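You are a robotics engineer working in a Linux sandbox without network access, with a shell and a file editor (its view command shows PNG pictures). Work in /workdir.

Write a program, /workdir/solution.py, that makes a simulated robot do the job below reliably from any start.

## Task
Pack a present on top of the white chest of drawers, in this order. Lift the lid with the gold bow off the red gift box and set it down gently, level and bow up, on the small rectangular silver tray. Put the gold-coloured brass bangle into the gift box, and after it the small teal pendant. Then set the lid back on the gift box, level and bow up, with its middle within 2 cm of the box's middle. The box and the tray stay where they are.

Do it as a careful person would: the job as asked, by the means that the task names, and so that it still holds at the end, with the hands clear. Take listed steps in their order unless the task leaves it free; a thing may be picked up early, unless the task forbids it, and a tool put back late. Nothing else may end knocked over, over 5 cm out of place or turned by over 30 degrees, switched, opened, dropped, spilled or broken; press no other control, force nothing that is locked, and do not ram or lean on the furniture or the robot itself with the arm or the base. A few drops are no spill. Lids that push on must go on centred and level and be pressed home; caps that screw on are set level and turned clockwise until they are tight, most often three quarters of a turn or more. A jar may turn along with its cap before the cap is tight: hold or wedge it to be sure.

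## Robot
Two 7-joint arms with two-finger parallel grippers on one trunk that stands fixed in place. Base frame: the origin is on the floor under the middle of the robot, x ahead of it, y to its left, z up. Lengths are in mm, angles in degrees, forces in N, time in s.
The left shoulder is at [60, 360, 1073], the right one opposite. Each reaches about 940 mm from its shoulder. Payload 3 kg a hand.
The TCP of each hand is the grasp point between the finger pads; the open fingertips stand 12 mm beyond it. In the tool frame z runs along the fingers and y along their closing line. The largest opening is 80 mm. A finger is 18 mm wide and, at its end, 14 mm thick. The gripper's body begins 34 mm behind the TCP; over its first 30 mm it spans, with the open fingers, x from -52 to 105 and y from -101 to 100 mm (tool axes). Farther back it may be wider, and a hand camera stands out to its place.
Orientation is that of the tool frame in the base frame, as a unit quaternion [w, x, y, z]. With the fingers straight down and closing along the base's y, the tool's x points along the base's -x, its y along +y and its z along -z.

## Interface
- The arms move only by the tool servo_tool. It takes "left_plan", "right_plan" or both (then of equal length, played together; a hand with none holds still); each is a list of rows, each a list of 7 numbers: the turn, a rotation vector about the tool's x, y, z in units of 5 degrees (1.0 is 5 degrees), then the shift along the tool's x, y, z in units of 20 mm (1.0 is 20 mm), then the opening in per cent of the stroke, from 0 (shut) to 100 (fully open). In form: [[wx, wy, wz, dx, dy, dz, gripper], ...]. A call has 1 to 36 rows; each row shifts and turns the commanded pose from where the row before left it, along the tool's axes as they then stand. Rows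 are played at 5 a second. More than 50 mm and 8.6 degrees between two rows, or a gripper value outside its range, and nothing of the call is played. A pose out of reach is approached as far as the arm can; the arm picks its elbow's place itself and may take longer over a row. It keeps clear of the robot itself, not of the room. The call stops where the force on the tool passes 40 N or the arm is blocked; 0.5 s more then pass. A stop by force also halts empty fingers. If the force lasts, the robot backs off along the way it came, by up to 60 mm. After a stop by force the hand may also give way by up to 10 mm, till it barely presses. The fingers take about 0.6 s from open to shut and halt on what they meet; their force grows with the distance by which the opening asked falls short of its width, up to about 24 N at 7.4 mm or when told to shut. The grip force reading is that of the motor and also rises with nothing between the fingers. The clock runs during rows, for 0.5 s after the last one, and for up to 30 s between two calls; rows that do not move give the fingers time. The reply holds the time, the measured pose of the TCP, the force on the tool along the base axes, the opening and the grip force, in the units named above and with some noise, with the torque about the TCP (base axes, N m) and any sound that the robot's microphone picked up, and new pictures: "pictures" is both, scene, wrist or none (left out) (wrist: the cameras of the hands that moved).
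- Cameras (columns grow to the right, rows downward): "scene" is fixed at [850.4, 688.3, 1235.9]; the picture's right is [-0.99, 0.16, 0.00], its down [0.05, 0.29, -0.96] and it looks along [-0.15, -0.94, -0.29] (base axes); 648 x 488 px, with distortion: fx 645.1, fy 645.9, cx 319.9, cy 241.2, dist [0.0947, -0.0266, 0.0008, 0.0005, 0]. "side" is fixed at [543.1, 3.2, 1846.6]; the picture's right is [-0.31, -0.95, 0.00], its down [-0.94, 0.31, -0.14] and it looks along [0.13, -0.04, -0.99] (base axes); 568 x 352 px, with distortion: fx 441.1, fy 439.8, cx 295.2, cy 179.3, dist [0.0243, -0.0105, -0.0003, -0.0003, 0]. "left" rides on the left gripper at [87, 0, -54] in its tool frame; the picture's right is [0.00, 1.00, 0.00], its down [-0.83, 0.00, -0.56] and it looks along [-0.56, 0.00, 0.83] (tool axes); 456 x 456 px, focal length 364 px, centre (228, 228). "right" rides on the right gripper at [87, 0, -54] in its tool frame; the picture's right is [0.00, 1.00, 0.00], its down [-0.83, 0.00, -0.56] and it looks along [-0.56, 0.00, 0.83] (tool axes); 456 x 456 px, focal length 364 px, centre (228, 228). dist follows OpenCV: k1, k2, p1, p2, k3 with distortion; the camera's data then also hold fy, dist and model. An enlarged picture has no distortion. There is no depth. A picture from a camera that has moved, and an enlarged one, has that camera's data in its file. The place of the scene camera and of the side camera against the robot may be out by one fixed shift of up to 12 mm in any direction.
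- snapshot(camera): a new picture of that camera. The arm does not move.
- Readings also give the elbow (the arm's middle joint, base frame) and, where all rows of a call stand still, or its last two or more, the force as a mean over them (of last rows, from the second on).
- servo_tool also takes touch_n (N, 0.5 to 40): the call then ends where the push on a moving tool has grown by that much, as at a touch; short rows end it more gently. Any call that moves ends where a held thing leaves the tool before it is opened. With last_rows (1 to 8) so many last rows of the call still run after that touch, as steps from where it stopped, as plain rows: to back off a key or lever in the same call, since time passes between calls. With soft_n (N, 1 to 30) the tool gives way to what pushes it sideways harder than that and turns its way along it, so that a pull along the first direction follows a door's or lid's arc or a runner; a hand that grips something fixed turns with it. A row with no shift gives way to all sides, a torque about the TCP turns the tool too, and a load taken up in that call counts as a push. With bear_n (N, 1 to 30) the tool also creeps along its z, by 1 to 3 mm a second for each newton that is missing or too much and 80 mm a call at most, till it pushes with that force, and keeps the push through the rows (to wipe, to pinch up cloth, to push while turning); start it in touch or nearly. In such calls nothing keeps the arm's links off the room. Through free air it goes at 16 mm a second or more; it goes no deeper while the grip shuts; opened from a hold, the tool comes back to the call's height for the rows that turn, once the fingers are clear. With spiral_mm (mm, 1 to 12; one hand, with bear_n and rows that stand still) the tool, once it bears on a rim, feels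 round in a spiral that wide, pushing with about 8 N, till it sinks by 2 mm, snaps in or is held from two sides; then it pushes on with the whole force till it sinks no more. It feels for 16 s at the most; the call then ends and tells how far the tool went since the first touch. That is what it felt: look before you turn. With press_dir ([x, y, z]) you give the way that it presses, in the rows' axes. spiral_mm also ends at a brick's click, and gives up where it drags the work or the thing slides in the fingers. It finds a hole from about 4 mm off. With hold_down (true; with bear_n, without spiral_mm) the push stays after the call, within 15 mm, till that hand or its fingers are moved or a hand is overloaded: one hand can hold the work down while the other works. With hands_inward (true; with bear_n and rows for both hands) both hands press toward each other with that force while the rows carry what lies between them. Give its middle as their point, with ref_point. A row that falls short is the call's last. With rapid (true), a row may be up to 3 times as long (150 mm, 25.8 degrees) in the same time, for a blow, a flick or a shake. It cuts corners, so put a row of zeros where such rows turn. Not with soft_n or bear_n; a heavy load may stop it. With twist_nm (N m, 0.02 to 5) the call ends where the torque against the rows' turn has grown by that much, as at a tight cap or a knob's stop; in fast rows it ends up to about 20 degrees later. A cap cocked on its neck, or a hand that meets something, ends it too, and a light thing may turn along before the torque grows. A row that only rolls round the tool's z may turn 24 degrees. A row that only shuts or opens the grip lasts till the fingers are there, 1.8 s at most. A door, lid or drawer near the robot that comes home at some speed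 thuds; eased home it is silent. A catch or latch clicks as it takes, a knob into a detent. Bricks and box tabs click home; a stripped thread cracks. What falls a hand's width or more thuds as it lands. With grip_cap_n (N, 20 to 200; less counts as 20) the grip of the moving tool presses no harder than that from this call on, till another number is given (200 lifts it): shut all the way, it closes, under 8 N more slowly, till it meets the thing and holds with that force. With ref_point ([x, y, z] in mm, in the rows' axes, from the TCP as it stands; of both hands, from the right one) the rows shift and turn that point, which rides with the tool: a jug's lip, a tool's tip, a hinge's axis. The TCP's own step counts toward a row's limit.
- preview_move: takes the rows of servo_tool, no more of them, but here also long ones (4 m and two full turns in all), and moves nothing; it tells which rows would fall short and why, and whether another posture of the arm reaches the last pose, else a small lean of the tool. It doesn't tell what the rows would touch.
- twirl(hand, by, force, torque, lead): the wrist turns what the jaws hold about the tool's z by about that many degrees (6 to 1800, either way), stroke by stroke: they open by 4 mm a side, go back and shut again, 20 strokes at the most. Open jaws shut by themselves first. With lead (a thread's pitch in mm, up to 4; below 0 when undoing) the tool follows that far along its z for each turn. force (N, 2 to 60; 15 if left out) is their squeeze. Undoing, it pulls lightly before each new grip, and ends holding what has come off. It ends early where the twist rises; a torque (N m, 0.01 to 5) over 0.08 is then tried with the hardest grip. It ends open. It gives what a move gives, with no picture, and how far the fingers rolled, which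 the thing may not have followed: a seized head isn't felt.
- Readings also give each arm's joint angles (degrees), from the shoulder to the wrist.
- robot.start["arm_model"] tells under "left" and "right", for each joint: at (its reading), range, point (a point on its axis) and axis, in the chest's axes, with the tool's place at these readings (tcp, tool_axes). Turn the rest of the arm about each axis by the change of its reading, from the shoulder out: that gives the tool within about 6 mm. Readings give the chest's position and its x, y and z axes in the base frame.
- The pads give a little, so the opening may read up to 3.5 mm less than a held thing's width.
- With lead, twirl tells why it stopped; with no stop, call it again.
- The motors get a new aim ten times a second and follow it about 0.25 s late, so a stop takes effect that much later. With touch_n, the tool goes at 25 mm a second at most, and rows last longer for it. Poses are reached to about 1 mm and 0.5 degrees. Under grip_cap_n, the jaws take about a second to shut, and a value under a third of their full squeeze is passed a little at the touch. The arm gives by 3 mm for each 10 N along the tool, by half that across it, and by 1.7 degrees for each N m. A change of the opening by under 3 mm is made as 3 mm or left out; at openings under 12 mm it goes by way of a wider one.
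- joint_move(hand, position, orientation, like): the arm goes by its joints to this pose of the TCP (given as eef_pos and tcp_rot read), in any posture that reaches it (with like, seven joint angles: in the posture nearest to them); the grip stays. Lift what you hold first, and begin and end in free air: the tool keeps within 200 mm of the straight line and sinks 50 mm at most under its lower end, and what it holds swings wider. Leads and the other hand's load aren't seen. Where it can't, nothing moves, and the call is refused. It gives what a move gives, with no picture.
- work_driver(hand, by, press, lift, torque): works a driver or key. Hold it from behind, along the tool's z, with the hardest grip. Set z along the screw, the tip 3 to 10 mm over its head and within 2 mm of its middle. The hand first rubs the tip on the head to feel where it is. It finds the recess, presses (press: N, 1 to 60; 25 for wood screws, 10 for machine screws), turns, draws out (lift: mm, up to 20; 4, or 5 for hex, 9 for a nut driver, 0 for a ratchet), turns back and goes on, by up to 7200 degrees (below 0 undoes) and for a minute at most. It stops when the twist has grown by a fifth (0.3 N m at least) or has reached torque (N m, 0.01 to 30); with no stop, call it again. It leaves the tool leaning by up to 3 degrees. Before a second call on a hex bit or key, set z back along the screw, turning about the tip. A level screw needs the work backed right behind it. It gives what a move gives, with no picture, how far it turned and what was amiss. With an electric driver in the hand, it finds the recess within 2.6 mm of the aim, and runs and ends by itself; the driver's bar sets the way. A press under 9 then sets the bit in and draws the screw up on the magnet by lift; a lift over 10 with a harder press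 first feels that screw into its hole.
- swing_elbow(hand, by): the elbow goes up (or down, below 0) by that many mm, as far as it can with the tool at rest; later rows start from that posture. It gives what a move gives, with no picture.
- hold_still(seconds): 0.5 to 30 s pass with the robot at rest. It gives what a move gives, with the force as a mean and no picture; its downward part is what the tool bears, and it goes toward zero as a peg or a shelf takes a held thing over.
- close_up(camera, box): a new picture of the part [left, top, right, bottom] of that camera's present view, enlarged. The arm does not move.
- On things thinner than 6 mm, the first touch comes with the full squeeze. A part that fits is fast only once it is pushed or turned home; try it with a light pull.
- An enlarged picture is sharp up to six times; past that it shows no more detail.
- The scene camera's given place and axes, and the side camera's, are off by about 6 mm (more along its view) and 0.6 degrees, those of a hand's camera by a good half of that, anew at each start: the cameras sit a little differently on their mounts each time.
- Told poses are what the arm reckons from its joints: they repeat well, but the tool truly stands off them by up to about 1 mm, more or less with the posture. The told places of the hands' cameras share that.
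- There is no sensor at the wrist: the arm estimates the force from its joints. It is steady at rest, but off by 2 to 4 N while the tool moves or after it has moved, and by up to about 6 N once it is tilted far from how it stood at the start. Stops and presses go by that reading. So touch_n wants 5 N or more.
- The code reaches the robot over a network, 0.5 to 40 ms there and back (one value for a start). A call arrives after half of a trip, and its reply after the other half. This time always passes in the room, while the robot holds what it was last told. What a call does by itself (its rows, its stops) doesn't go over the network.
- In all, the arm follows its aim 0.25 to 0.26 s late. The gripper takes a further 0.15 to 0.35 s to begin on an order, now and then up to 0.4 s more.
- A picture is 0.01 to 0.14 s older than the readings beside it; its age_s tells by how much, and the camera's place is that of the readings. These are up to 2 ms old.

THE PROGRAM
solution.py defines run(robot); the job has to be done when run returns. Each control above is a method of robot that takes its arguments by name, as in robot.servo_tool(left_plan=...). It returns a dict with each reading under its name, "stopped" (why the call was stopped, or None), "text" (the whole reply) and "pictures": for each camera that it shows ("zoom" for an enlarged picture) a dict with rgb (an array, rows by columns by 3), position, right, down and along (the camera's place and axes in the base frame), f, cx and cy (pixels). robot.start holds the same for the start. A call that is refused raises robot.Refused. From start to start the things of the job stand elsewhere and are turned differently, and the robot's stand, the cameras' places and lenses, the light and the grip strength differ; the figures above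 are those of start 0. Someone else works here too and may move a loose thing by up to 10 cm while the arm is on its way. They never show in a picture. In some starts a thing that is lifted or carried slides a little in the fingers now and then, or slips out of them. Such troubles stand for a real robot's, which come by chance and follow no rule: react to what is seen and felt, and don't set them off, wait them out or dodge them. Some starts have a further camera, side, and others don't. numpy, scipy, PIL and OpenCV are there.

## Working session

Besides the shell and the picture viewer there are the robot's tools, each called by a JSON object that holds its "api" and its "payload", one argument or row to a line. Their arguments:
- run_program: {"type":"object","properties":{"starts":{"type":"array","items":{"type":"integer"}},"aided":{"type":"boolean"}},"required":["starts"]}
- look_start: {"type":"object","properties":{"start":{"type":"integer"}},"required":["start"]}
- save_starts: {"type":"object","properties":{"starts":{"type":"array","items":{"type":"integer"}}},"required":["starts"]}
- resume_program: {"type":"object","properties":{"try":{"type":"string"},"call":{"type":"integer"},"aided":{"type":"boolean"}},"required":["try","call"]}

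Start 0 reads:
time_s: 0.0
left_eef_pos: [561.8, 121.4, 1103.5]
left_tcp_rot: [0.001, 0.0, 1.0, 0.0]
left_ft_force: [0.0, 0.0, 0.0]
left_torque: [0.0, 0.0, 0.0]
left_opening: 80.1
left_grasp_force: 0.0
left_joint angles: [20.9, 0.0, 4.5, 113.7, 0.0, 66.3, 25.4]
left_elbow: [135.1, 325.0, 1389.0]
right_eef_pos: [424.7, -293.6, 1152.0]
right_tcp_rot: [0.0, 0.002, 1.0, -0.002]
right_ft_force: [0.0, 0.0, 0.0]
right_torque: [0.0, 0.0, 0.0]
right_opening: 80.1
right_grasp_force: 0.0
right_joint angles: [4.5, -34.3, 4.8, 139.5, 2.6, 74.8, 8.0]
right_elbow: [-50.0, -362.0, 1380.0]
chest position: [0.1, 0.1, 1072.9]
chest axes: [[1.0, -0.0004, 0.0], [0.0004, 1.0, 0.0], [0.0, 0.0, 1.0]]
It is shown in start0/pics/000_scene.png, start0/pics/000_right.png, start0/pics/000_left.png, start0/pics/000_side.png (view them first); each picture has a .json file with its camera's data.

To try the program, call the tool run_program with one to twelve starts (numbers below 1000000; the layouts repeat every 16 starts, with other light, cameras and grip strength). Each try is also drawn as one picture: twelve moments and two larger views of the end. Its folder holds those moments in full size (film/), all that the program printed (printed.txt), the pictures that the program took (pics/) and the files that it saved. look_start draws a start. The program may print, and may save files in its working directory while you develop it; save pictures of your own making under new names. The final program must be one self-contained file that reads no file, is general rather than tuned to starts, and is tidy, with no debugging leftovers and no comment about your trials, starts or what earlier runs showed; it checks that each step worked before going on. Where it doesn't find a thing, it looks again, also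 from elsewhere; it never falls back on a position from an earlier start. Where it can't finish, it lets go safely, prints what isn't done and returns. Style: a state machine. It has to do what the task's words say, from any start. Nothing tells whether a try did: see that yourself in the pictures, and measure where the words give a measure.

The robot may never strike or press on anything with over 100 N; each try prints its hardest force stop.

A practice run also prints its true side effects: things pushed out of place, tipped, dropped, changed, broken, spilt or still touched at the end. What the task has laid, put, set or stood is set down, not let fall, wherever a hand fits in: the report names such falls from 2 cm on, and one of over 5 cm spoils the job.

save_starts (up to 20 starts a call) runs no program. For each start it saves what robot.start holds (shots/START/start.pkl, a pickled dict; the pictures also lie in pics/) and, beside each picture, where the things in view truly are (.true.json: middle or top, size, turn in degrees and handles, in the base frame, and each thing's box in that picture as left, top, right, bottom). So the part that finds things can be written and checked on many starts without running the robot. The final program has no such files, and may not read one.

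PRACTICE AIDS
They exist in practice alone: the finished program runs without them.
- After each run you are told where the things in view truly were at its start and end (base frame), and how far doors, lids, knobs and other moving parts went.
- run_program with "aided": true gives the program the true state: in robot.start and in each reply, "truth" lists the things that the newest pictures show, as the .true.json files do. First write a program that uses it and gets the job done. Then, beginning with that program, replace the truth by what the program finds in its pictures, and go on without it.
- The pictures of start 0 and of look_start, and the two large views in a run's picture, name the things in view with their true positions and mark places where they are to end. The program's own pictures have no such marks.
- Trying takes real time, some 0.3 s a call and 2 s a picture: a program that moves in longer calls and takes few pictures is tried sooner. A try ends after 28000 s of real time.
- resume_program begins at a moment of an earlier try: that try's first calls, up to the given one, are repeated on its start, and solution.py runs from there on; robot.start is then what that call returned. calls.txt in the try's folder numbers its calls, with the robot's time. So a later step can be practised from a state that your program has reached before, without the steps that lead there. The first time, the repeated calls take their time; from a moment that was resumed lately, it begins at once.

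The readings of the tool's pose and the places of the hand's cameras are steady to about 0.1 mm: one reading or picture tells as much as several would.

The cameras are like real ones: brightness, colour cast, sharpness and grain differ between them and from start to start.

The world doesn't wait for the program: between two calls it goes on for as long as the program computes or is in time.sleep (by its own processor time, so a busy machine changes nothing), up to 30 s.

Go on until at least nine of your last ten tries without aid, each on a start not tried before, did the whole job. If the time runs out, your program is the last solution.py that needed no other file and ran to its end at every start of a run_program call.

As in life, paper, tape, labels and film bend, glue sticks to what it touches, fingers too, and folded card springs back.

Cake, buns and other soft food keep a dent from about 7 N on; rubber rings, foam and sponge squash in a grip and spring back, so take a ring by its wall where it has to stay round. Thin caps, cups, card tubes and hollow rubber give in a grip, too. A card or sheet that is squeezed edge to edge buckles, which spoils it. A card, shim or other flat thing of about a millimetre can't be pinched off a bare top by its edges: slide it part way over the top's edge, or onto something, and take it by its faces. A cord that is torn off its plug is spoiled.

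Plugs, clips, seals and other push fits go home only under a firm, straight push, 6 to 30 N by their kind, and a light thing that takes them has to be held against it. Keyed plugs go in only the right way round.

```bash
cd /workdir; ls -laR . | head -50; cat start0/pics/*.json; nproc; free -g; python3 -c "import cv2, scipy, numpy; print(cv2.__version__, scipy.__version__, numpy.__version__)"; python3 --version; pip list 2>/dev/null
```

```text
.:
total 16
drwxr-xr-x  4 agent agent 4096 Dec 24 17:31 .
drwxr-xr-x 22 root  root  4096 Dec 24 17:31 ..
drwxr-xr-x  2 agent agent 4096 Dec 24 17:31 pics
drwxr-xr-x  3 agent agent 4096 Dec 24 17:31 start0

./pics:
total 8
drwxr-xr-x 2 agent agent 4096 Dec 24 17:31 .
drwxr-xr-x 4 agent agent 4096 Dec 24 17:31 ..

./start0:
total 12
drwxr-xr-x 3 agent agent 4096 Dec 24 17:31 .
drwxr-xr-x 4 agent agent 4096 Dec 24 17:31 ..
drwxr-xr-x 2 agent agent 4096 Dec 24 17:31 pics

./start0/pics:
total 1340
drwxr-xr-x 2 agent agent   4096 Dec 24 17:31 .
drwxr-xr-x 3 agent agent   4096 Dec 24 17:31 ..
-rw-r--r-- 1 agent agent    194 Jan  1  1970 000_left.json
-rw-r--r-- 1 agent agent 307380 Jan  1  1970 000_left.png
-rw-r--r-- 1 agent agent    195 Jan  1  1970 000_right.json
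-rw-r--r-- 1 agent agent 264732 Jan  1  1970 000_right.png
-rw-r--r-- 1 agent agent    274 Jan  1  1970 000_scene.json
-rw-r--r-- 1 agent agent 436151 Jan  1  1970 000_scene.png
-rw-r--r-- 1 agent agent    275 Jan  1  1970 000_side.json
-rw-r--r-- 1 agent agent 328596 Jan  1  1970 000_side.png
{"position": [475.3, 121.6, 1156.4], "right": [0.0007, 1.0, -0.0021], "down": [0.8265, 0.0005, 0.5629], "along": [0.5629, -0.0021, -0.8265], "f": 364.4, "cx": 228.0, "cy": 228.0, "age_s": 0.037}{"position": [338.6, -292.7, 1204.1], "right": [0.004, 1.0, -0.0049], "down": [0.8274, -0.0005, 0.5615], "along": [0.5615, -0.0063, -0.8274], "f": 364.4, "cx": 228.0, "cy": 228.0, "age_s": 0.036}{"position": [850.4, 688.3, 1235.9], "right": [-0.9874, 0.1582, 0.0], "down": [0.0464, 0.2899, -0.9559], "along": [-0.1512, -0.9439, -0.2936], "f": 645.1, "cx": 319.9, "cy": 241.2, "fy": 645.9, "dist": [0.0947, -0.0266, 0.0008, 0.0005, 0], "model": "radial", "age_s": 0.084}{"position": [543.1, 3.2, 1846.6], "right": [-0.3114, -0.9503, 0.0], "down": [-0.9414, 0.3084, -0.1364], "along": [0.1296, -0.0425, -0.9907], "f": 441.1, "cx": 295.2, "cy": 179.3, "fy": 439.8, "dist": [0.0243, -0.0105, -0.0003, -0.0003, 0], "model": "radial", "age_s": 0.089}2
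               total        used        free      shared  buff/cache   available
Mem:               3           0           3           0           0           3
Swap:              0           0           0
4.12.0 1.16.1 2.3.5
Python 3.13.15
```

View /workdir/start0/pics/000_scene.png

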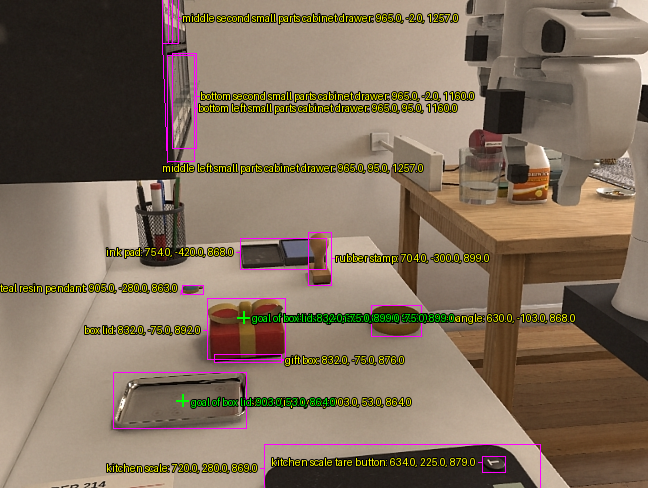

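View /workdir/start0/pics/000_right.png

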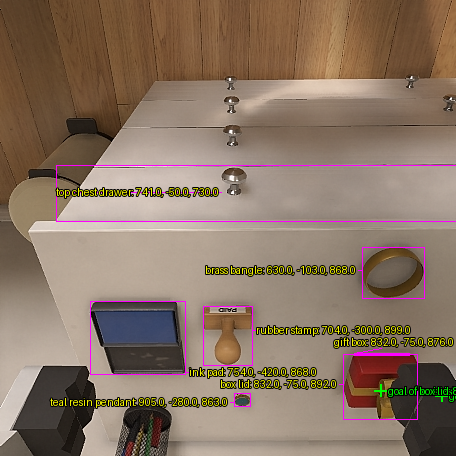

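View /workdir/start0/pics/000_left.png

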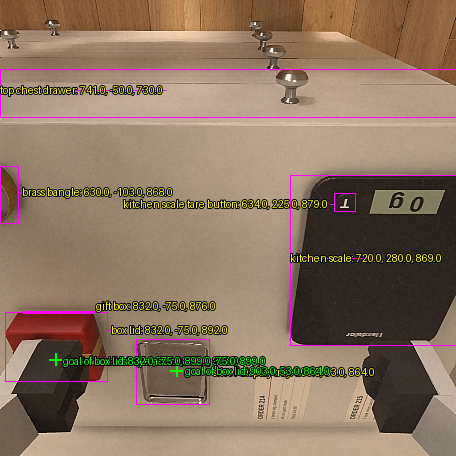

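View /workdir/start0/pics/000_side.png

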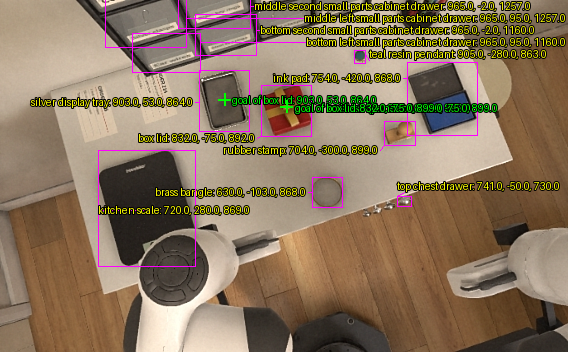

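{"api": "save_starts", "payload": {
  "starts": [0,1,2,3,4,5,6,7,8,9,10,11,12,13,14,15]
}}

```text
shots/0: start.pkl, pics/000_scene.true.json, pics/000_right.true.json, pics/000_left.true.json, pics/000_side.true.json
shots/1: start.pkl, pics/000_scene.true.json, pics/000_right.true.json, pics/000_left.true.json, pics/000_side.true.json
shots/2: start.pkl, pics/000_scene.true.json, pics/000_right.true.json, pics/000_left.true.json, pics/000_side.true.json
shots/3: start.pkl, pics/000_scene.true.json, pics/000_right.true.json, pics/000_left.true.json, pics/000_side.true.json
shots/4: start.pkl, pics/000_scene.true.json, pics/000_right.true.json, pics/000_left.true.json, pics/000_side.true.json
shots/5: start.pkl, pics/000_scene.true.json, pics/000_right.true.json, pics/000_left.true.json, pics/000_side.true.json
shots/6: start.pkl, pics/000_scene.true.json, pics/000_right.true.json, pics/000_left.true.json, pics/000_side.true.json
shots/7: start.pkl, pics/000_scene.true.json, pics/000_right.true.json, pics/000_left.true.json, pics/000_side.true.json
shots/8: start.pkl, pics/000_scene.true.json, pics/000_right.true.json, pics/000_left.true.json, pics/000_side.true.json
shots/9: start.pkl, pics/000_scene.true.json, pics/000_right.true.json, pics/000_left.true.json, pics/000_side.true.json
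shots/10: start.pkl, pics/000_scene.true.json, pics/000_right.true.json, pics/000_left.true.json, pics/000_side.true.json
shots/11: start.pkl, pics/000_scene.true.json, pics/000_right.true.json, pics/000_left.true.json, pics/000_side.true.json
shots/12: start.pkl, pics/000_scene.true.json, pics/000_right.true.json, pics/000_left.true.json, pics/000_side.true.json
shots/13: start.pkl, pics/000_scene.true.json, pics/000_right.true.json, pics/000_left.true.json, pics/000_side.true.json
shots/14: start.pkl, pics/000_scene.true.json, pics/000_right.true.json, pics/000_left.true.json, pics/000_side.true.json
shots/15: start.pkl, pics/000_scene.true.json, pics/000_right.true.json, pics/000_left.true.json, pics/000_side.true.json
```

```bash
cd /workdir; ls shots/0 shots/0/pics; python3 -c "
import json
d=json.load(open('shots/0/pics/000_side.true.json'))
print(json.dumps(d)[:6000])
import pickle
s=pickle.load(open('shots/0/start.pkl','rb'))
for k,v in s.items():
    if k=='pictures':
        for c,p in v.items(): print(c,{a:(b if a!='rgb' else b.shape) for a,b in p.items()})
    else: print(k,':',v)
"
```

```text
shots/0:
pics
start.pkl

shots/0/pics:
000_left.json
000_left.png
000_left.true.json
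000_right.json
000_right.png
000_right.true.json
000_scene.json
000_scene.png
000_scene.true.json
000_side.json
000_side.png
000_side.true.json
{"time_s": 0.0, "things": [{"name": "box lid", "centre": [832.0, -75.0, 892.0], "size": [89.0, 89.0, 52.0], "yaw": 180.0, "tilt": 0, "foot_top_z": [866.0, 918.0], "box": [261, 85, 311, 136]}, {"name": "silver tray", "top": [903.0, 53.0, 864.0], "size": [118.0, 78.0], "yaw": -3.0}, {"name": "brass bangle", "centre": [630.0, -103.0, 868.0], "size": [68.0, 68.0, 16.0], "yaw": 165.0, "tilt": 0, "foot_top_z": [860.0, 876.0], "box": [312, 177, 342, 207]}, {"name": "gift box", "centre": [832.0, -75.0, 876.0], "size": [81.0, 81.0, 32.0], "yaw": 180.0, "tilt": 0, "foot_top_z": [860.0, 892.0]}, {"name": "teal resin pendant", "centre": [905.0, -280.0, 863.0], "size": [26.0, 34.0, 6.0], "yaw": 108.0, "tilt": 0, "foot_top_z": [860.0, 865.0], "box": [354, 50, 365, 63]}, {"name": "kitchen scale tare button", "centre": [634.0, 225.0, 879.0], "handles": [[634.0, 225.0, 881.0]], "moves": "slides", "axis": [0.0, 0.0, -1.0], "now": -0.0, "shut_open": [0.0, 2.0]}, {"name": "kitchen scale", "centre": [720.0, 280.0, 869.0], "size": [170.0, 220.0, 18.0], "yaw": -90.0, "tilt": 0, "foot_top_z": [860.0, 878.0], "box": [98, 150, 195, 266]}, {"name": "rubber stamp", "centre": [704.0, -300.0, 899.0], "size": [62.0, 32.0, 78.0], "yaw": -90.0, "tilt": 0, "foot_top_z": [860.0, 938.0], "box": [384, 121, 415, 145]}, {"name": "bottom left small parts cabinet drawer", "centre": [965.0, 95.0, 1160.0], "handles": [[882.0, 95.0, 1176.0]], "moves": "slides", "axis": [-1.0, 0.0, 0.0], "now": 0.0, "shut_open": [0.0, 125.0], "box": [132, 33, 200, 72]}, {"name": "silver display tray", "centre": [903.0, 53.0, 864.0], "size": [130.0, 90.0, 9.0], "yaw": -3.0, "tilt": 0, "foot_top_z":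 [860.0, 869.0], "box": [199, 70, 249, 131]}, {"name": "bottom second small parts cabinet drawer", "centre": [965.0, -2.0, 1160.0], "handles": [[882.0, -2.0, 1176.0]], "moves": "slides", "axis": [-1.0, 0.0, 0.0], "now": 0.0, "shut_open": [0.0, 125.0], "box": [195, 14, 256, 55]}, {"name": "middle left small parts cabinet drawer", "centre": [965.0, 95.0, 1257.0], "handles": [[882.0, 95.0, 1274.0]], "moves": "slides", "axis": [-1.0, 0.0, 0.0], "now": 0.0, "shut_open": [0.0, 125.0], "box": [105, -3, 186, 47]}, {"name": "ink pad", "centre": [754.0, -420.0, 868.0], "size": [110.0, 144.0, 16.0], "yaw": -90.0, "tilt": 0, "foot_top_z": [860.0, 876.0], "box": [407, 62, 477, 135]}, {"name": "top chest drawer", "centre": [741.0, -50.0, 730.0], "handles": [[558.0, 190.0, 751.0], [558.0, -290.0, 751.0]], "moves": "slides", "axis": [-1.0, 0.0, 0.0], "now": 0.0, "shut_open": [0.0, 373.0], "box": [397, 196, 411, 206]}, {"name": "middle second small parts cabinet drawer", "centre": [965.0, -2.0, 1257.0], "handles": [[882.0, -2.0, 1274.0]], "moves": "slides", "axis": [-1.0, 0.0, 0.0], "now": 0.0, "shut_open": [0.0, 125.0], "box": [178, -2, 250, 28]}]}
stopped : None
text : time_s: 0.0
left_eef_pos: [561.8, 121.4, 1103.5]
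left_tcp_rot: [0.001, 0.0, 1.0, 0.0]
left_ft_force: [0.0, 0.0, 0.0]
left_torque: [0.0, 0.0, 0.0]
left_opening: 80.1
left_grasp_force: 0.0
left_joint angles: [20.9, 0.0, 4.5, 113.7, 0.0, 66.3, 25.4]
left_elbow: [135.1, 325.0, 1389.0]
right_eef_pos: [424.7, -293.6, 1152.0]
right_tcp_rot: [0.0, 0.002, 1.0, -0.002]
right_ft_force: [0.0, 0.0, 0.0]
right_torque: [0.0, 0.0, 0.0]
right_opening: 80.1
right_grasp_force: 0.0
right_joint angles: [4.5, -34.3, 4.8, 139.5, 2.6, 74.8, 8.0]
right_elbow: [-50.0, -362.0, 1380.0]
chest position: [0.1, 0.1, 1072.9]
chest axes: [[1.0, -0.0004, 0.0], [0.0004, 1.0, 0.0], [0.0, 0.0, 1.0]]
time_s : 0.0
left_eef_pos : [561.8, 121.4, 1103.5]
left_tcp_rot : [0.001, 0.0, 1.0, 0.0]
left_ft_force : [0.0, 0.0, 0.0]
left_torque : [0.0, 0.0, 0.0]
left_opening : 80.1
left_grasp_force : 0.0
left_joint angles : [20.9, 0.0, 4.5, 113.7, 0.0, 66.3, 25.4]
left_elbow : [135.1, 325.0, 1389.0]
right_eef_pos : [424.7, -293.6, 1152.0]
right_tcp_rot : [0.0, 0.002, 1.0, -0.002]
right_ft_force : [0.0, 0.0, 0.0]
right_torque : [0.0, 0.0, 0.0]
right_opening : 80.1
right_grasp_force : 0.0
right_joint angles : [4.5, -34.3, 4.8, 139.5, 2.6, 74.8, 8.0]
right_elbow : [-50.0, -362.0, 1380.0]
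chest position : [0.1, 0.1, 1072.9]
chest axes : [[1.0, -0.0004, 0.0], [0.0004, 1.0, 0.0], [0.0, 0.0, 1.0]]
scene {'position': array([ 850.4,  688.3, 1235.9]), 'right': array([-0.9874,  0.1582,  0.    ]), 'down': array([ 0.0464,  0.2899, -0.9559]), 'along': array([-0.1512, -0.9439, -0.2936]), 'f': 645.1, 'cx': 319.9, 'cy': 241.2, 'fy': 645.9, 'dist': array([ 0.0947, -0.0266,  0.0008,  0.0005,  0.    ]), 'model': 'radial', 'age_s': 0.084, 'rgb': (488, 648, 3)}
right {'position': array([ 338.6, -292.7, 1204.1]), 'right': array([ 0.004 ,  1.    , -0.0049]), 'down': array([ 8.274e-01, -5.000e-04,  5.615e-01]), 'along': array([ 0.5615, -0.0063, -0.8274]), 'f': 364.4, 'cx': 228.0, 'cy': 228.0, 'age_s': 0.036, 'rgb': (456, 456, 3)}
left {'position': array([ 475.3,  121.6, 1156.4]), 'right': array([ 7.0e-04,  1.0e+00, -2.1e-03]), 'down': array([8.265e-01, 5.000e-04, 5.629e-01]), 'along': array([ 0.5629, -0.0021, -0.8265]), 'f': 364.4, 'cx': 228.0, 'cy': 228.0, 'age_s': 0.037, 'rgb': (456, 456, 3)}
side {'position': array([ 543.1,    3.2, 1846.6]), 'right': array([-0.3114, -0.9503,  0.    ]), 'down': array([-0.9414,  0.3084, -0.1364]), 'along': array([ 0.1296, -0.0425, -0.9907]), 'f': 441.1, 'cx': 295.2, 'cy': 179.3, 'fy': 439.8, 'dist': array([ 0.0243, -0.0105, -0.0003, -0.0003,  0.    ]), 'model': 'radial', 'age_s': 0.089, 'rgb': (352, 568, 3)}
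arm_model : {'left': {'at': [20.86, -0.01, 4.54, 113.67, 0.01, 66.28, 25.38], 'range': [[-164.0, 164.0], [-99.0, 99.0], [-164.0, 164.0], [6.0, 174.0], [-164.0, 164.0], [-33.0, 179.0], [-209.0, 119.0]], 'point': [[60.0, 360.0, 0.0], [60.0, 360.0, 0.0], [60.0, 360.0, 316.0], [134.5, 324.6, 316.0], [482.1, 159.5, 237.5], [482.1, 159.5, 237.5], [561.7, 121.7, 130.5]], 'axis': [[0.0, 0.0, -1.0], [0.3561, 0.9345, 0.0], [0.0001, 0.0, -1.0], [0.429, 0.9033, 0.0], [-0.8274, 0.3929, 0.4014], [0.4289, 0.9034, -0.0002], [-0.0009, 0.0006, 1.0]], 'slides': [False, False, False, False, False, False, False], 'tcp': [561.8, 121.7, 30.5], 'tool_axes': [[-1.0, 0.0003, -0.0009], [0.0003, 1.0, -0.0006], [0.0009, -0.0006, -1.0]]}, 'right': {'at': [4.54, -34.28, 4.79, 139.45, 2.6, 74.81, 8.03], 'range': [[-164.0, 164.0], [-99.0, 99.0], [-164.0, 164.0], [6.0, 174.0], [-164.0, 164.0], [-33.0, 179.0], [-209.0, 119.0]], 'point': [[60.0, -360.0, 0.0], [60.0, -360.0, 0.0], [-117.4, -374.1, 261.1], [-50.2, -361.8, 307.4], [337.8, -304.9, 285.9], [337.8, -304.9, 285.9], [424.9, -293.3, 178.8]], 'axis': [[0.0, 0.0, 1.0], [-0.0791, 0.9969, 0.0], [-0.5615, -0.0446, 0.8263], [-0.1476, 0.9879, -0.047], [0.956, 0.1303, -0.263], [-0.1359, 0.9907, -0.0032], [-0.0005, -0.0033, -1.0]], 'slides': [False, False, False, False, False, False, False], 'tcp': [424.8, -293.6, 78.8], 'tool_axes': [[-1.0, 0.0039, 0.0005], [0.0039, 1.0, -0.0033], [-0.0005, -0.0033, -1.0]]}}
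```

```bash
cd /workdir; cat > dump.py <<'E'
import json,glob,pickle,sys
for s in map(int,sys.argv[1:]):
    st=pickle.load(open(f'shots/{s}/start.pkl','rb'))
    T={}
    for f in glob.glob(f'shots/{s}/pics/*.true.json'):
        for t in json.load(open(f))['things']: T[t['name']]=t
    print('=====',s,list(st['pictures']),'L',st['left_eef_pos'],st['left_tcp_rot'],'R',st['right_eef_pos'],st['right_tcp_rot'],'chest',st['chest position'], st['chest axes'][0])
    print('   scene',st['pictures']['scene']['position'], 'side', st['pictures'].get('side',{}).get('position'))
    for n,t in T.items():
        if 'moves' in t and 'tare' in n: continue
        print('   ',n,t.get('centre',t.get('top')),t.get('size'),t.get('yaw'),t.get('foot_top_z'),t.get('handles',''))
E
python3 dump.py 0 1 2 3 4 5 6 7
```

```text
===== 0 ['scene', 'right', 'left', 'side'] L [561.8, 121.4, 1103.5] [0.001, 0.0, 1.0, 0.0] R [424.7, -293.6, 1152.0] [0.0, 0.002, 1.0, -0.002] chest [0.1, 0.1, 1072.9] [1.0, -0.0004, 0.0]
   scene [ 850.4  688.3 1235.9] side [ 543.1    3.2 1846.6]
    box lid [832.0, -75.0, 892.0] [89.0, 89.0, 52.0] 180.0 [866.0, 918.0] 
    silver tray [903.0, 53.0, 864.0] [118.0, 78.0] -3.0 None 
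    brass bangle [630.0, -103.0, 868.0] [68.0, 68.0, 16.0] 165.0 [860.0, 876.0] 
    gift box [832.0, -75.0, 876.0] [81.0, 81.0, 32.0] 180.0 [860.0, 892.0] 
    teal resin pendant [905.0, -280.0, 863.0] [26.0, 34.0, 6.0] 108.0 [860.0, 865.0] 
    kitchen scale [720.0, 280.0, 869.0] [170.0, 220.0, 18.0] -90.0 [860.0, 878.0] 
    rubber stamp [704.0, -300.0, 899.0] [62.0, 32.0, 78.0] -90.0 [860.0, 938.0] 
    bottom left small parts cabinet drawer [965.0, 95.0, 1160.0] None None None [[882.0, 95.0, 1176.0]]
    silver display tray [903.0, 53.0, 864.0] [130.0, 90.0, 9.0] -3.0 [860.0, 869.0] 
    bottom second small parts cabinet drawer [965.0, -2.0, 1160.0] None None None [[882.0, -2.0, 1176.0]]
    middle left small parts cabinet drawer [965.0, 95.0, 1257.0] None None None [[882.0, 95.0, 1274.0]]
    ink pad [754.0, -420.0, 868.0] [110.0, 144.0, 16.0] -90.0 [860.0, 876.0] 
    top chest drawer [741.0, -50.0, 730.0] None None None [[558.0, 190.0, 751.0], [558.0, -290.0, 751.0]]
    middle second small parts cabinet drawer [965.0, -2.0, 1257.0] None None None [[882.0, -2.0, 1274.0]]
===== 1 ['scene', 'right', 'left', 'side'] L [549.1, 144.2, 1170.3] [0.0, 0.001, 1.0, 0.0] R [580.7, -360.0, 1198.5] [0.0, -0.001, 1.0, 0.0] chest [-0.1, 0.1, 1072.9] [1.0, 0.0, 0.0]
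   scene [ 176.  -696.6 1242.3] side [ 262.9  -64.6 2122.3]
    box lid [907.0, -75.0, 892.0] [89.0, 89.0, 52.0] -180.0 [866.0, 918.0] 
    silver tray [644.0, 74.0, 864.0] [118.0, 78.0] -37.0 None 
    brass bangle [984.0, -263.0, 868.0] [68.0, 68.0, 16.0] 80.0 [860.0, 876.0] 
    gift box [907.0, -75.0, 876.0] [81.0, 81.0, 32.0] -180.0 [860.0, 892.0] 
    teal resin pendant [620.0, -223.0, 863.0] [26.0, 34.0, 6.0] 163.0 [860.0, 865.0] 
    silver display tray [644.0, 74.0, 864.0] [130.0, 90.0, 9.0] -37.0 [860.0, 869.0] 
    kitchen scale [720.0, 280.0, 869.0] [170.0, 220.0, 18.0] -90.0 [860.0, 878.0] 
    rubber stamp [779.0, -300.0, 899.0] [62.0, 32.0, 78.0] -90.0 [860.0, 938.0] 
    ink pad [829.0, -420.0, 868.0] [110.0, 144.0, 16.0] -90.0 [860.0, 876.0] 
    bottom left small parts cabinet drawer [965.0, 96.0, 1160.0] None None None [[882.0, 96.0, 1176.0]]
    bottom right small parts cabinet drawer [965.0, -196.0, 1160.0] None None None [[882.0, -196.0, 1176.0]]
    middle right small parts cabinet drawer [965.0, -196.0, 1257.0] None None None [[882.0, -196.0, 1274.0]]
    middle left small parts cabinet drawer [965.0, 96.0, 1257.0] None None None [[882.0, 96.0, 1274.0]]
    pencil [933.0, -424.0, 949.0] [172.0, 8.0, 8.0] -29.0 [863.0, 1035.0] 
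    bottom second small parts cabinet drawer [965.0, -1.0, 1160.0] None None None [[882.0, -1.0, 1176.0]]
===== 2 ['scene', 'right', 'left', 'side'] L [652.3, 186.6, 1179.8] [0.001, 0.0, 1.0, 0.0] R [466.9, -217.0, 1135.6] [0.0, 0.001, 1.0, 0.0] chest [-0.0, 0.1, 1073.1] [1.0, 0.0, 0.0]
   scene [ 216.1 -641.5 1154.6] side [ 620.8 -430.6 2069.3]
    box lid [836.0, -25.0, 892.0] [89.0, 89.0, 52.0] -180.0 [866.0, 918.0] 
    silver tray [683.0, 119.0, 864.0] [118.0, 78.0] -23.0 None 
    brass bangle [811.0, -250.0, 868.0] [68.0, 68.0, 16.0] 14.0 [860.0, 876.0] 
    gift box [836.0, -25.0, 876.0] [81.0, 81.0, 32.0] -180.0 [860.0, 892.0] 
    teal resin pendant [653.0, -174.0, 863.0] [26.0, 34.0, 6.0] -12.0 [860.0, 865.0] 
    bottom left small parts cabinet drawer [915.0, 146.0, 1160.0] None None None [[832.0, 146.0, 1176.0]]
    middle left small parts cabinet drawer [915.0, 146.0, 1257.0] None None None [[832.0, 146.0, 1274.0]]
    bottom second small parts cabinet drawer [915.0, 49.0, 1160.0] None None None [[832.0, 49.0, 1176.0]]
    middle second small parts cabinet drawer [915.0, 49.0, 1257.0] None None None [[832.0, 49.0, 1274.0]]
    top left small parts cabinet drawer [915.0, 146.0, 1354.0] None None None [[832.0, 146.0, 1371.0]]
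    silver display tray [683.0, 119.0, 864.0] [130.0, 90.0, 9.0] -23.0 [860.0, 869.0] 
    kitchen scale [670.0, 330.0, 869.0] [170.0, 220.0, 18.0] -90.0 [860.0, 878.0] 
    top second small parts cabinet drawer [915.0, 49.0, 1354.0] None None None [[832.0, 49.0, 1371.0]]
    rubber stamp [707.0, -250.0, 899.0] [62.0, 32.0, 78.0] -90.0 [860.0, 938.0] 
    bottom third small parts cabinet drawer [915.0, -48.0, 1160.0] None None None [[832.0, -48.0, 1176.0]]
===== 3 ['scene', 'right', 'left', 'side'] L [638.0, 154.3, 1205.8] [0.0, 0.0, 1.0, 0.0] R [540.4, -359.4, 1113.6] [0.001, 0.0, 1.0, 0.0] chest [-0.0, 0.0, 1073.1] [1.0, 0.0, 0.0]
   scene [ 686.  -819.4 1228.2] side [ 614.3  -30.9 1776.6]
    box lid [799.0, -73.0, 892.0] [89.0, 89.0, 52.0] -180.0 [866.0, 918.0] 
    silver tray [749.0, 65.0, 864.0] [118.0, 78.0] -170.0 None 
    brass bangle [834.0, -181.0, 868.0] [68.0, 68.0, 16.0] -166.0 [860.0, 876.0] 
    gift box [799.0, -73.0, 876.0] [81.0, 81.0, 32.0] -180.0 [860.0, 892.0] 
    teal resin pendant [668.0, -106.0, 863.0] [26.0, 34.0, 6.0] -39.0 [860.0, 865.0] 
    rubber stamp [670.0, -298.0, 899.0] [62.0, 32.0, 78.0] -90.0 [860.0, 938.0] 
    ink pad [720.0, -418.0, 868.0] [110.0, 144.0, 16.0] -90.0 [860.0, 876.0] 
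    bottom left small parts cabinet drawer [965.0, 45.0, 1160.0] None None None [[882.0, 45.0, 1176.0]]
    middle left small parts cabinet drawer [965.0, 45.0, 1257.0] None None None [[882.0, 45.0, 1274.0]]
    kitchen scale [720.0, 230.0, 869.0] [170.0, 220.0, 18.0] -90.0 [860.0, 878.0] 
    silver display tray [749.0, 65.0, 864.0] [130.0, 90.0, 9.0] -170.0 [860.0, 869.0] 
    bottom second small parts cabinet drawer [965.0, -51.0, 1160.0] None None None [[882.0, -51.0, 1176.0]]
    middle second small parts cabinet drawer [965.0, -51.0, 1257.0] None None None [[882.0, -51.0, 1274.0]]
    pencil [933.0, -474.0, 949.0] [172.0, 8.0, 8.0] -29.0 [863.0, 1035.0] 
    bottom right small parts cabinet drawer [965.0, -246.0, 1160.0] None None None [[882.0, -246.0, 1176.0]]
===== 4 ['scene', 'right', 'left', 'side'] L [607.0, 263.3, 1182.2] [-0.001, 0.0, 1.0, -0.001] R [598.7, -241.4, 1169.3] [0.0, 0.0, 1.0, 0.0] chest [-0.0, -0.2, 1073.0] [1.0, -0.0004, 0.0]
   scene [ 127.5  517.7 1168. ] side [ 598.7  238.3 1731. ]
    box lid [799.0, 13.0, 892.0] [89.0, 89.0, 52.0] 180.0 [866.0, 918.0] 
    silver tray [669.0, 15.0, 864.0] [118.0, 78.0] 172.0 None 
    brass bangle [770.0, -165.0, 868.0] [68.0, 68.0, 16.0] 148.0 [860.0, 876.0] 
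    gift box [799.0, 13.0, 876.0] [81.0, 81.0, 32.0] 180.0 [860.0, 892.0] 
    teal resin pendant [687.0, 123.0, 863.0] [26.0, 34.0, 6.0] 5.0 [860.0, 865.0] 
    rubber stamp [670.0, -212.0, 899.0] [62.0, 32.0, 78.0] -90.0 [860.0, 938.0] 
    ink pad [720.0, -332.0, 868.0] [110.0, 144.0, 16.0] -90.0 [860.0, 876.0] 
    kitchen scale [720.0, 330.0, 869.0] [170.0, 220.0, 18.0] -90.0 [860.0, 878.0] 
    bottom left small parts cabinet drawer [965.0, 145.0, 1160.0] None None None [[882.0, 145.0, 1176.0]]
    bottom right small parts cabinet drawer [965.0, -146.0, 1160.0] None None None [[882.0, -146.0, 1176.0]]
    middle left small parts cabinet drawer [965.0, 145.0, 1257.0] None None None [[882.0, 145.0, 1274.0]]
    middle right small parts cabinet drawer [965.0, -146.0, 1257.0] None None None [[882.0, -146.0, 1274.0]]
    silver display tray [669.0, 15.0, 864.0] [130.0, 90.0, 9.0] 172.0 [860.0, 869.0] 
    bottom third small parts cabinet drawer [965.0, -49.0, 1160.0] None None None [[882.0, -49.0, 1176.0]]
    bottom second small parts cabinet drawer [965.0, 48.0, 1160.0] None None None [[882.0, 48.0, 1176.0]]
===== 5 ['scene', 'right', 'left', 'side'] L [630.7, 288.6, 1159.5] [0.0, 0.001, 1.0, 0.0] R [602.9, -212.3, 1207.1] [0.0, 0.001, 1.0, 0.0] chest [-0.1, -0.2, 1072.8] [1.0, -0.0004, 0.0]
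   scene [ 260.6 -572.7 1174.5] side [ 499.6  165.2 1751.8]
    box lid [849.0, 10.0, 892.0] [89.0, 89.0, 52.0] 180.0 [866.0, 918.0] 
    silver tray [704.0, 122.0, 864.0] [118.0, 78.0] 171.0 None 
    brass bangle [653.0, -27.0, 868.0] [68.0, 68.0, 16.0] -62.0 [860.0, 876.0] 
    gift box [849.0, 10.0, 876.0] [81.0, 81.0, 32.0] 180.0 [860.0, 892.0] 
    teal resin pendant [733.0, -119.0, 863.0] [26.0, 34.0, 6.0] -165.0 [860.0, 865.0] 
    kitchen scale [770.0, 330.0, 869.0] [170.0, 220.0, 18.0] -90.0 [860.0, 878.0] 
    rubber stamp [720.0, -215.0, 899.0] [62.0, 32.0, 78.0] -90.0 [860.0, 938.0] 
    silver display tray [704.0, 122.0, 864.0] [130.0, 90.0, 9.0] 171.0 [860.0, 869.0] 
    ink pad [770.0, -335.0, 868.0] [110.0, 144.0, 16.0] -90.0 [860.0, 876.0] 
    bottom left small parts cabinet drawer [1015.0, 145.0, 1160.0] None None None [[932.0, 145.0, 1176.0]]
    bottom right small parts cabinet drawer [1015.0, -146.0, 1160.0] None None None [[932.0, -146.0, 1176.0]]
    middle right small parts cabinet drawer [1015.0, -146.0, 1257.0] None None None [[932.0, -146.0, 1274.0]]
    middle left small parts cabinet drawer [1015.0, 145.0, 1257.0] None None None [[932.0, 145.0, 1274.0]]
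    bottom third small parts cabinet drawer [1015.0, -49.0, 1160.0] None None None [[932.0, -49.0, 1176.0]]
    middle third small parts cabinet drawer [1015.0, -49.0, 1257.0] None None None [[932.0, -49.0, 1274.0]]
===== 6 ['scene', 'right', 'left', 'side'] L [618.3, 191.9, 1152.2] [0.0, 0.0, 1.0, 0.0] R [627.3, -260.4, 1195.3] [0.0, 0.0, 1.0, 0.0] chest [-0.0, -0.1, 1072.9] [1.0, -0.0004, 0.0]
   scene [ 377.   557.6 1310.9] side [ 558.5  -27.5 1791.3]
    box lid [807.0, -25.0, 892.0] [89.0, 89.0, 52.0] 180.0 [866.0, 918.0] 
    silver tray [889.0, 117.0, 864.0] [118.0, 78.0] 100.0 None 
    brass bangle [937.0, -270.0, 868.0] [68.0, 68.0, 16.0] -102.0 [860.0, 876.0] 
    gift box [807.0, -25.0, 876.0] [81.0, 81.0, 32.0] 180.0 [860.0, 892.0] 
    teal resin pendant [630.0, 21.0, 863.0] [26.0, 34.0, 6.0] 42.0 [860.0, 865.0] 
    silver hook clasp [877.0, 152.0, 1230.0] [10.0, 25.0, 2.0] -100.0 [1229.0, 1231.0] 
    bottom left small parts cabinet drawer [915.0, 145.0, 1160.0] None None None [[832.0, 145.0, 1176.0]]
    bottom right small parts cabinet drawer [915.0, -146.0, 1160.0] None None None [[832.0, -146.0, 1176.0]]
    rubber stamp [679.0, -250.0, 899.0] [62.0, 32.0, 78.0] -90.0 [860.0, 938.0] 
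    middle right small parts cabinet drawer [915.0, -146.0, 1257.0] None None None [[832.0, -146.0, 1274.0]]
    kitchen scale [670.0, 330.0, 869.0] [170.0, 220.0, 18.0] -90.0 [860.0, 878.0] 
    middle left small parts cabinet drawer [915.0, 145.0, 1257.0] None None None [[832.0, 145.0, 1274.0]]
    bottom second small parts cabinet drawer [915.0, 48.0, 1160.0] None None None [[832.0, 48.0, 1176.0]]
    middle second small parts cabinet drawer [915.0, 48.0, 1257.0] None None None [[832.0, 48.0, 1274.0]]
    top right small parts cabinet drawer [915.0, -146.0, 1354.0] None None None [[832.0, -146.0, 1371.0]]
===== 7 ['scene', 'right', 'left', 'side'] L [503.9, 153.6, 1162.6] [0.0, -0.001, 1.0, 0.0] R [547.6, -366.3, 1205.3] [0.001, -0.001, 1.0, 0.0] chest [-0.0, 0.2, 1073.0] [1.0, 0.0, 0.0]
   scene [ 804.5 -795.7 1334.6] side [ 443.   -56.9 1768.9]
    box lid [853.0, -125.0, 892.0] [89.0, 89.0, 52.0] -180.0 [866.0, 918.0] 
    silver tray [675.0, -78.0, 864.0] [118.0, 78.0] -5.0 None 
    brass bangle [856.0, -277.0, 868.0] [68.0, 68.0, 16.0] 55.0 [860.0, 876.0] 
    gift box [853.0, -125.0, 876.0] [81.0, 81.0, 32.0] -180.0 [860.0, 892.0] 
    teal resin pendant [633.0, -179.0, 863.0] [26.0, 34.0, 6.0] -166.0 [860.0, 865.0] 
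    rubber stamp [724.0, -350.0, 899.0] [62.0, 32.0, 78.0] -90.0 [860.0, 938.0] 
    kitchen scale [720.0, 230.0, 869.0] [170.0, 220.0, 18.0] -90.0 [860.0, 878.0] 
    ink pad [774.0, -470.0, 868.0] [110.0, 144.0, 16.0] -90.0 [860.0, 876.0] 
    silver display tray [675.0, -78.0, 864.0] [130.0, 90.0, 9.0] -5.0 [860.0, 869.0] 
    bottom right small parts cabinet drawer [965.0, -246.0, 1160.0] None None None [[882.0, -246.0, 1176.0]]
    middle right small parts cabinet drawer [965.0, -246.0, 1257.0] None None None [[882.0, -246.0, 1274.0]]
```

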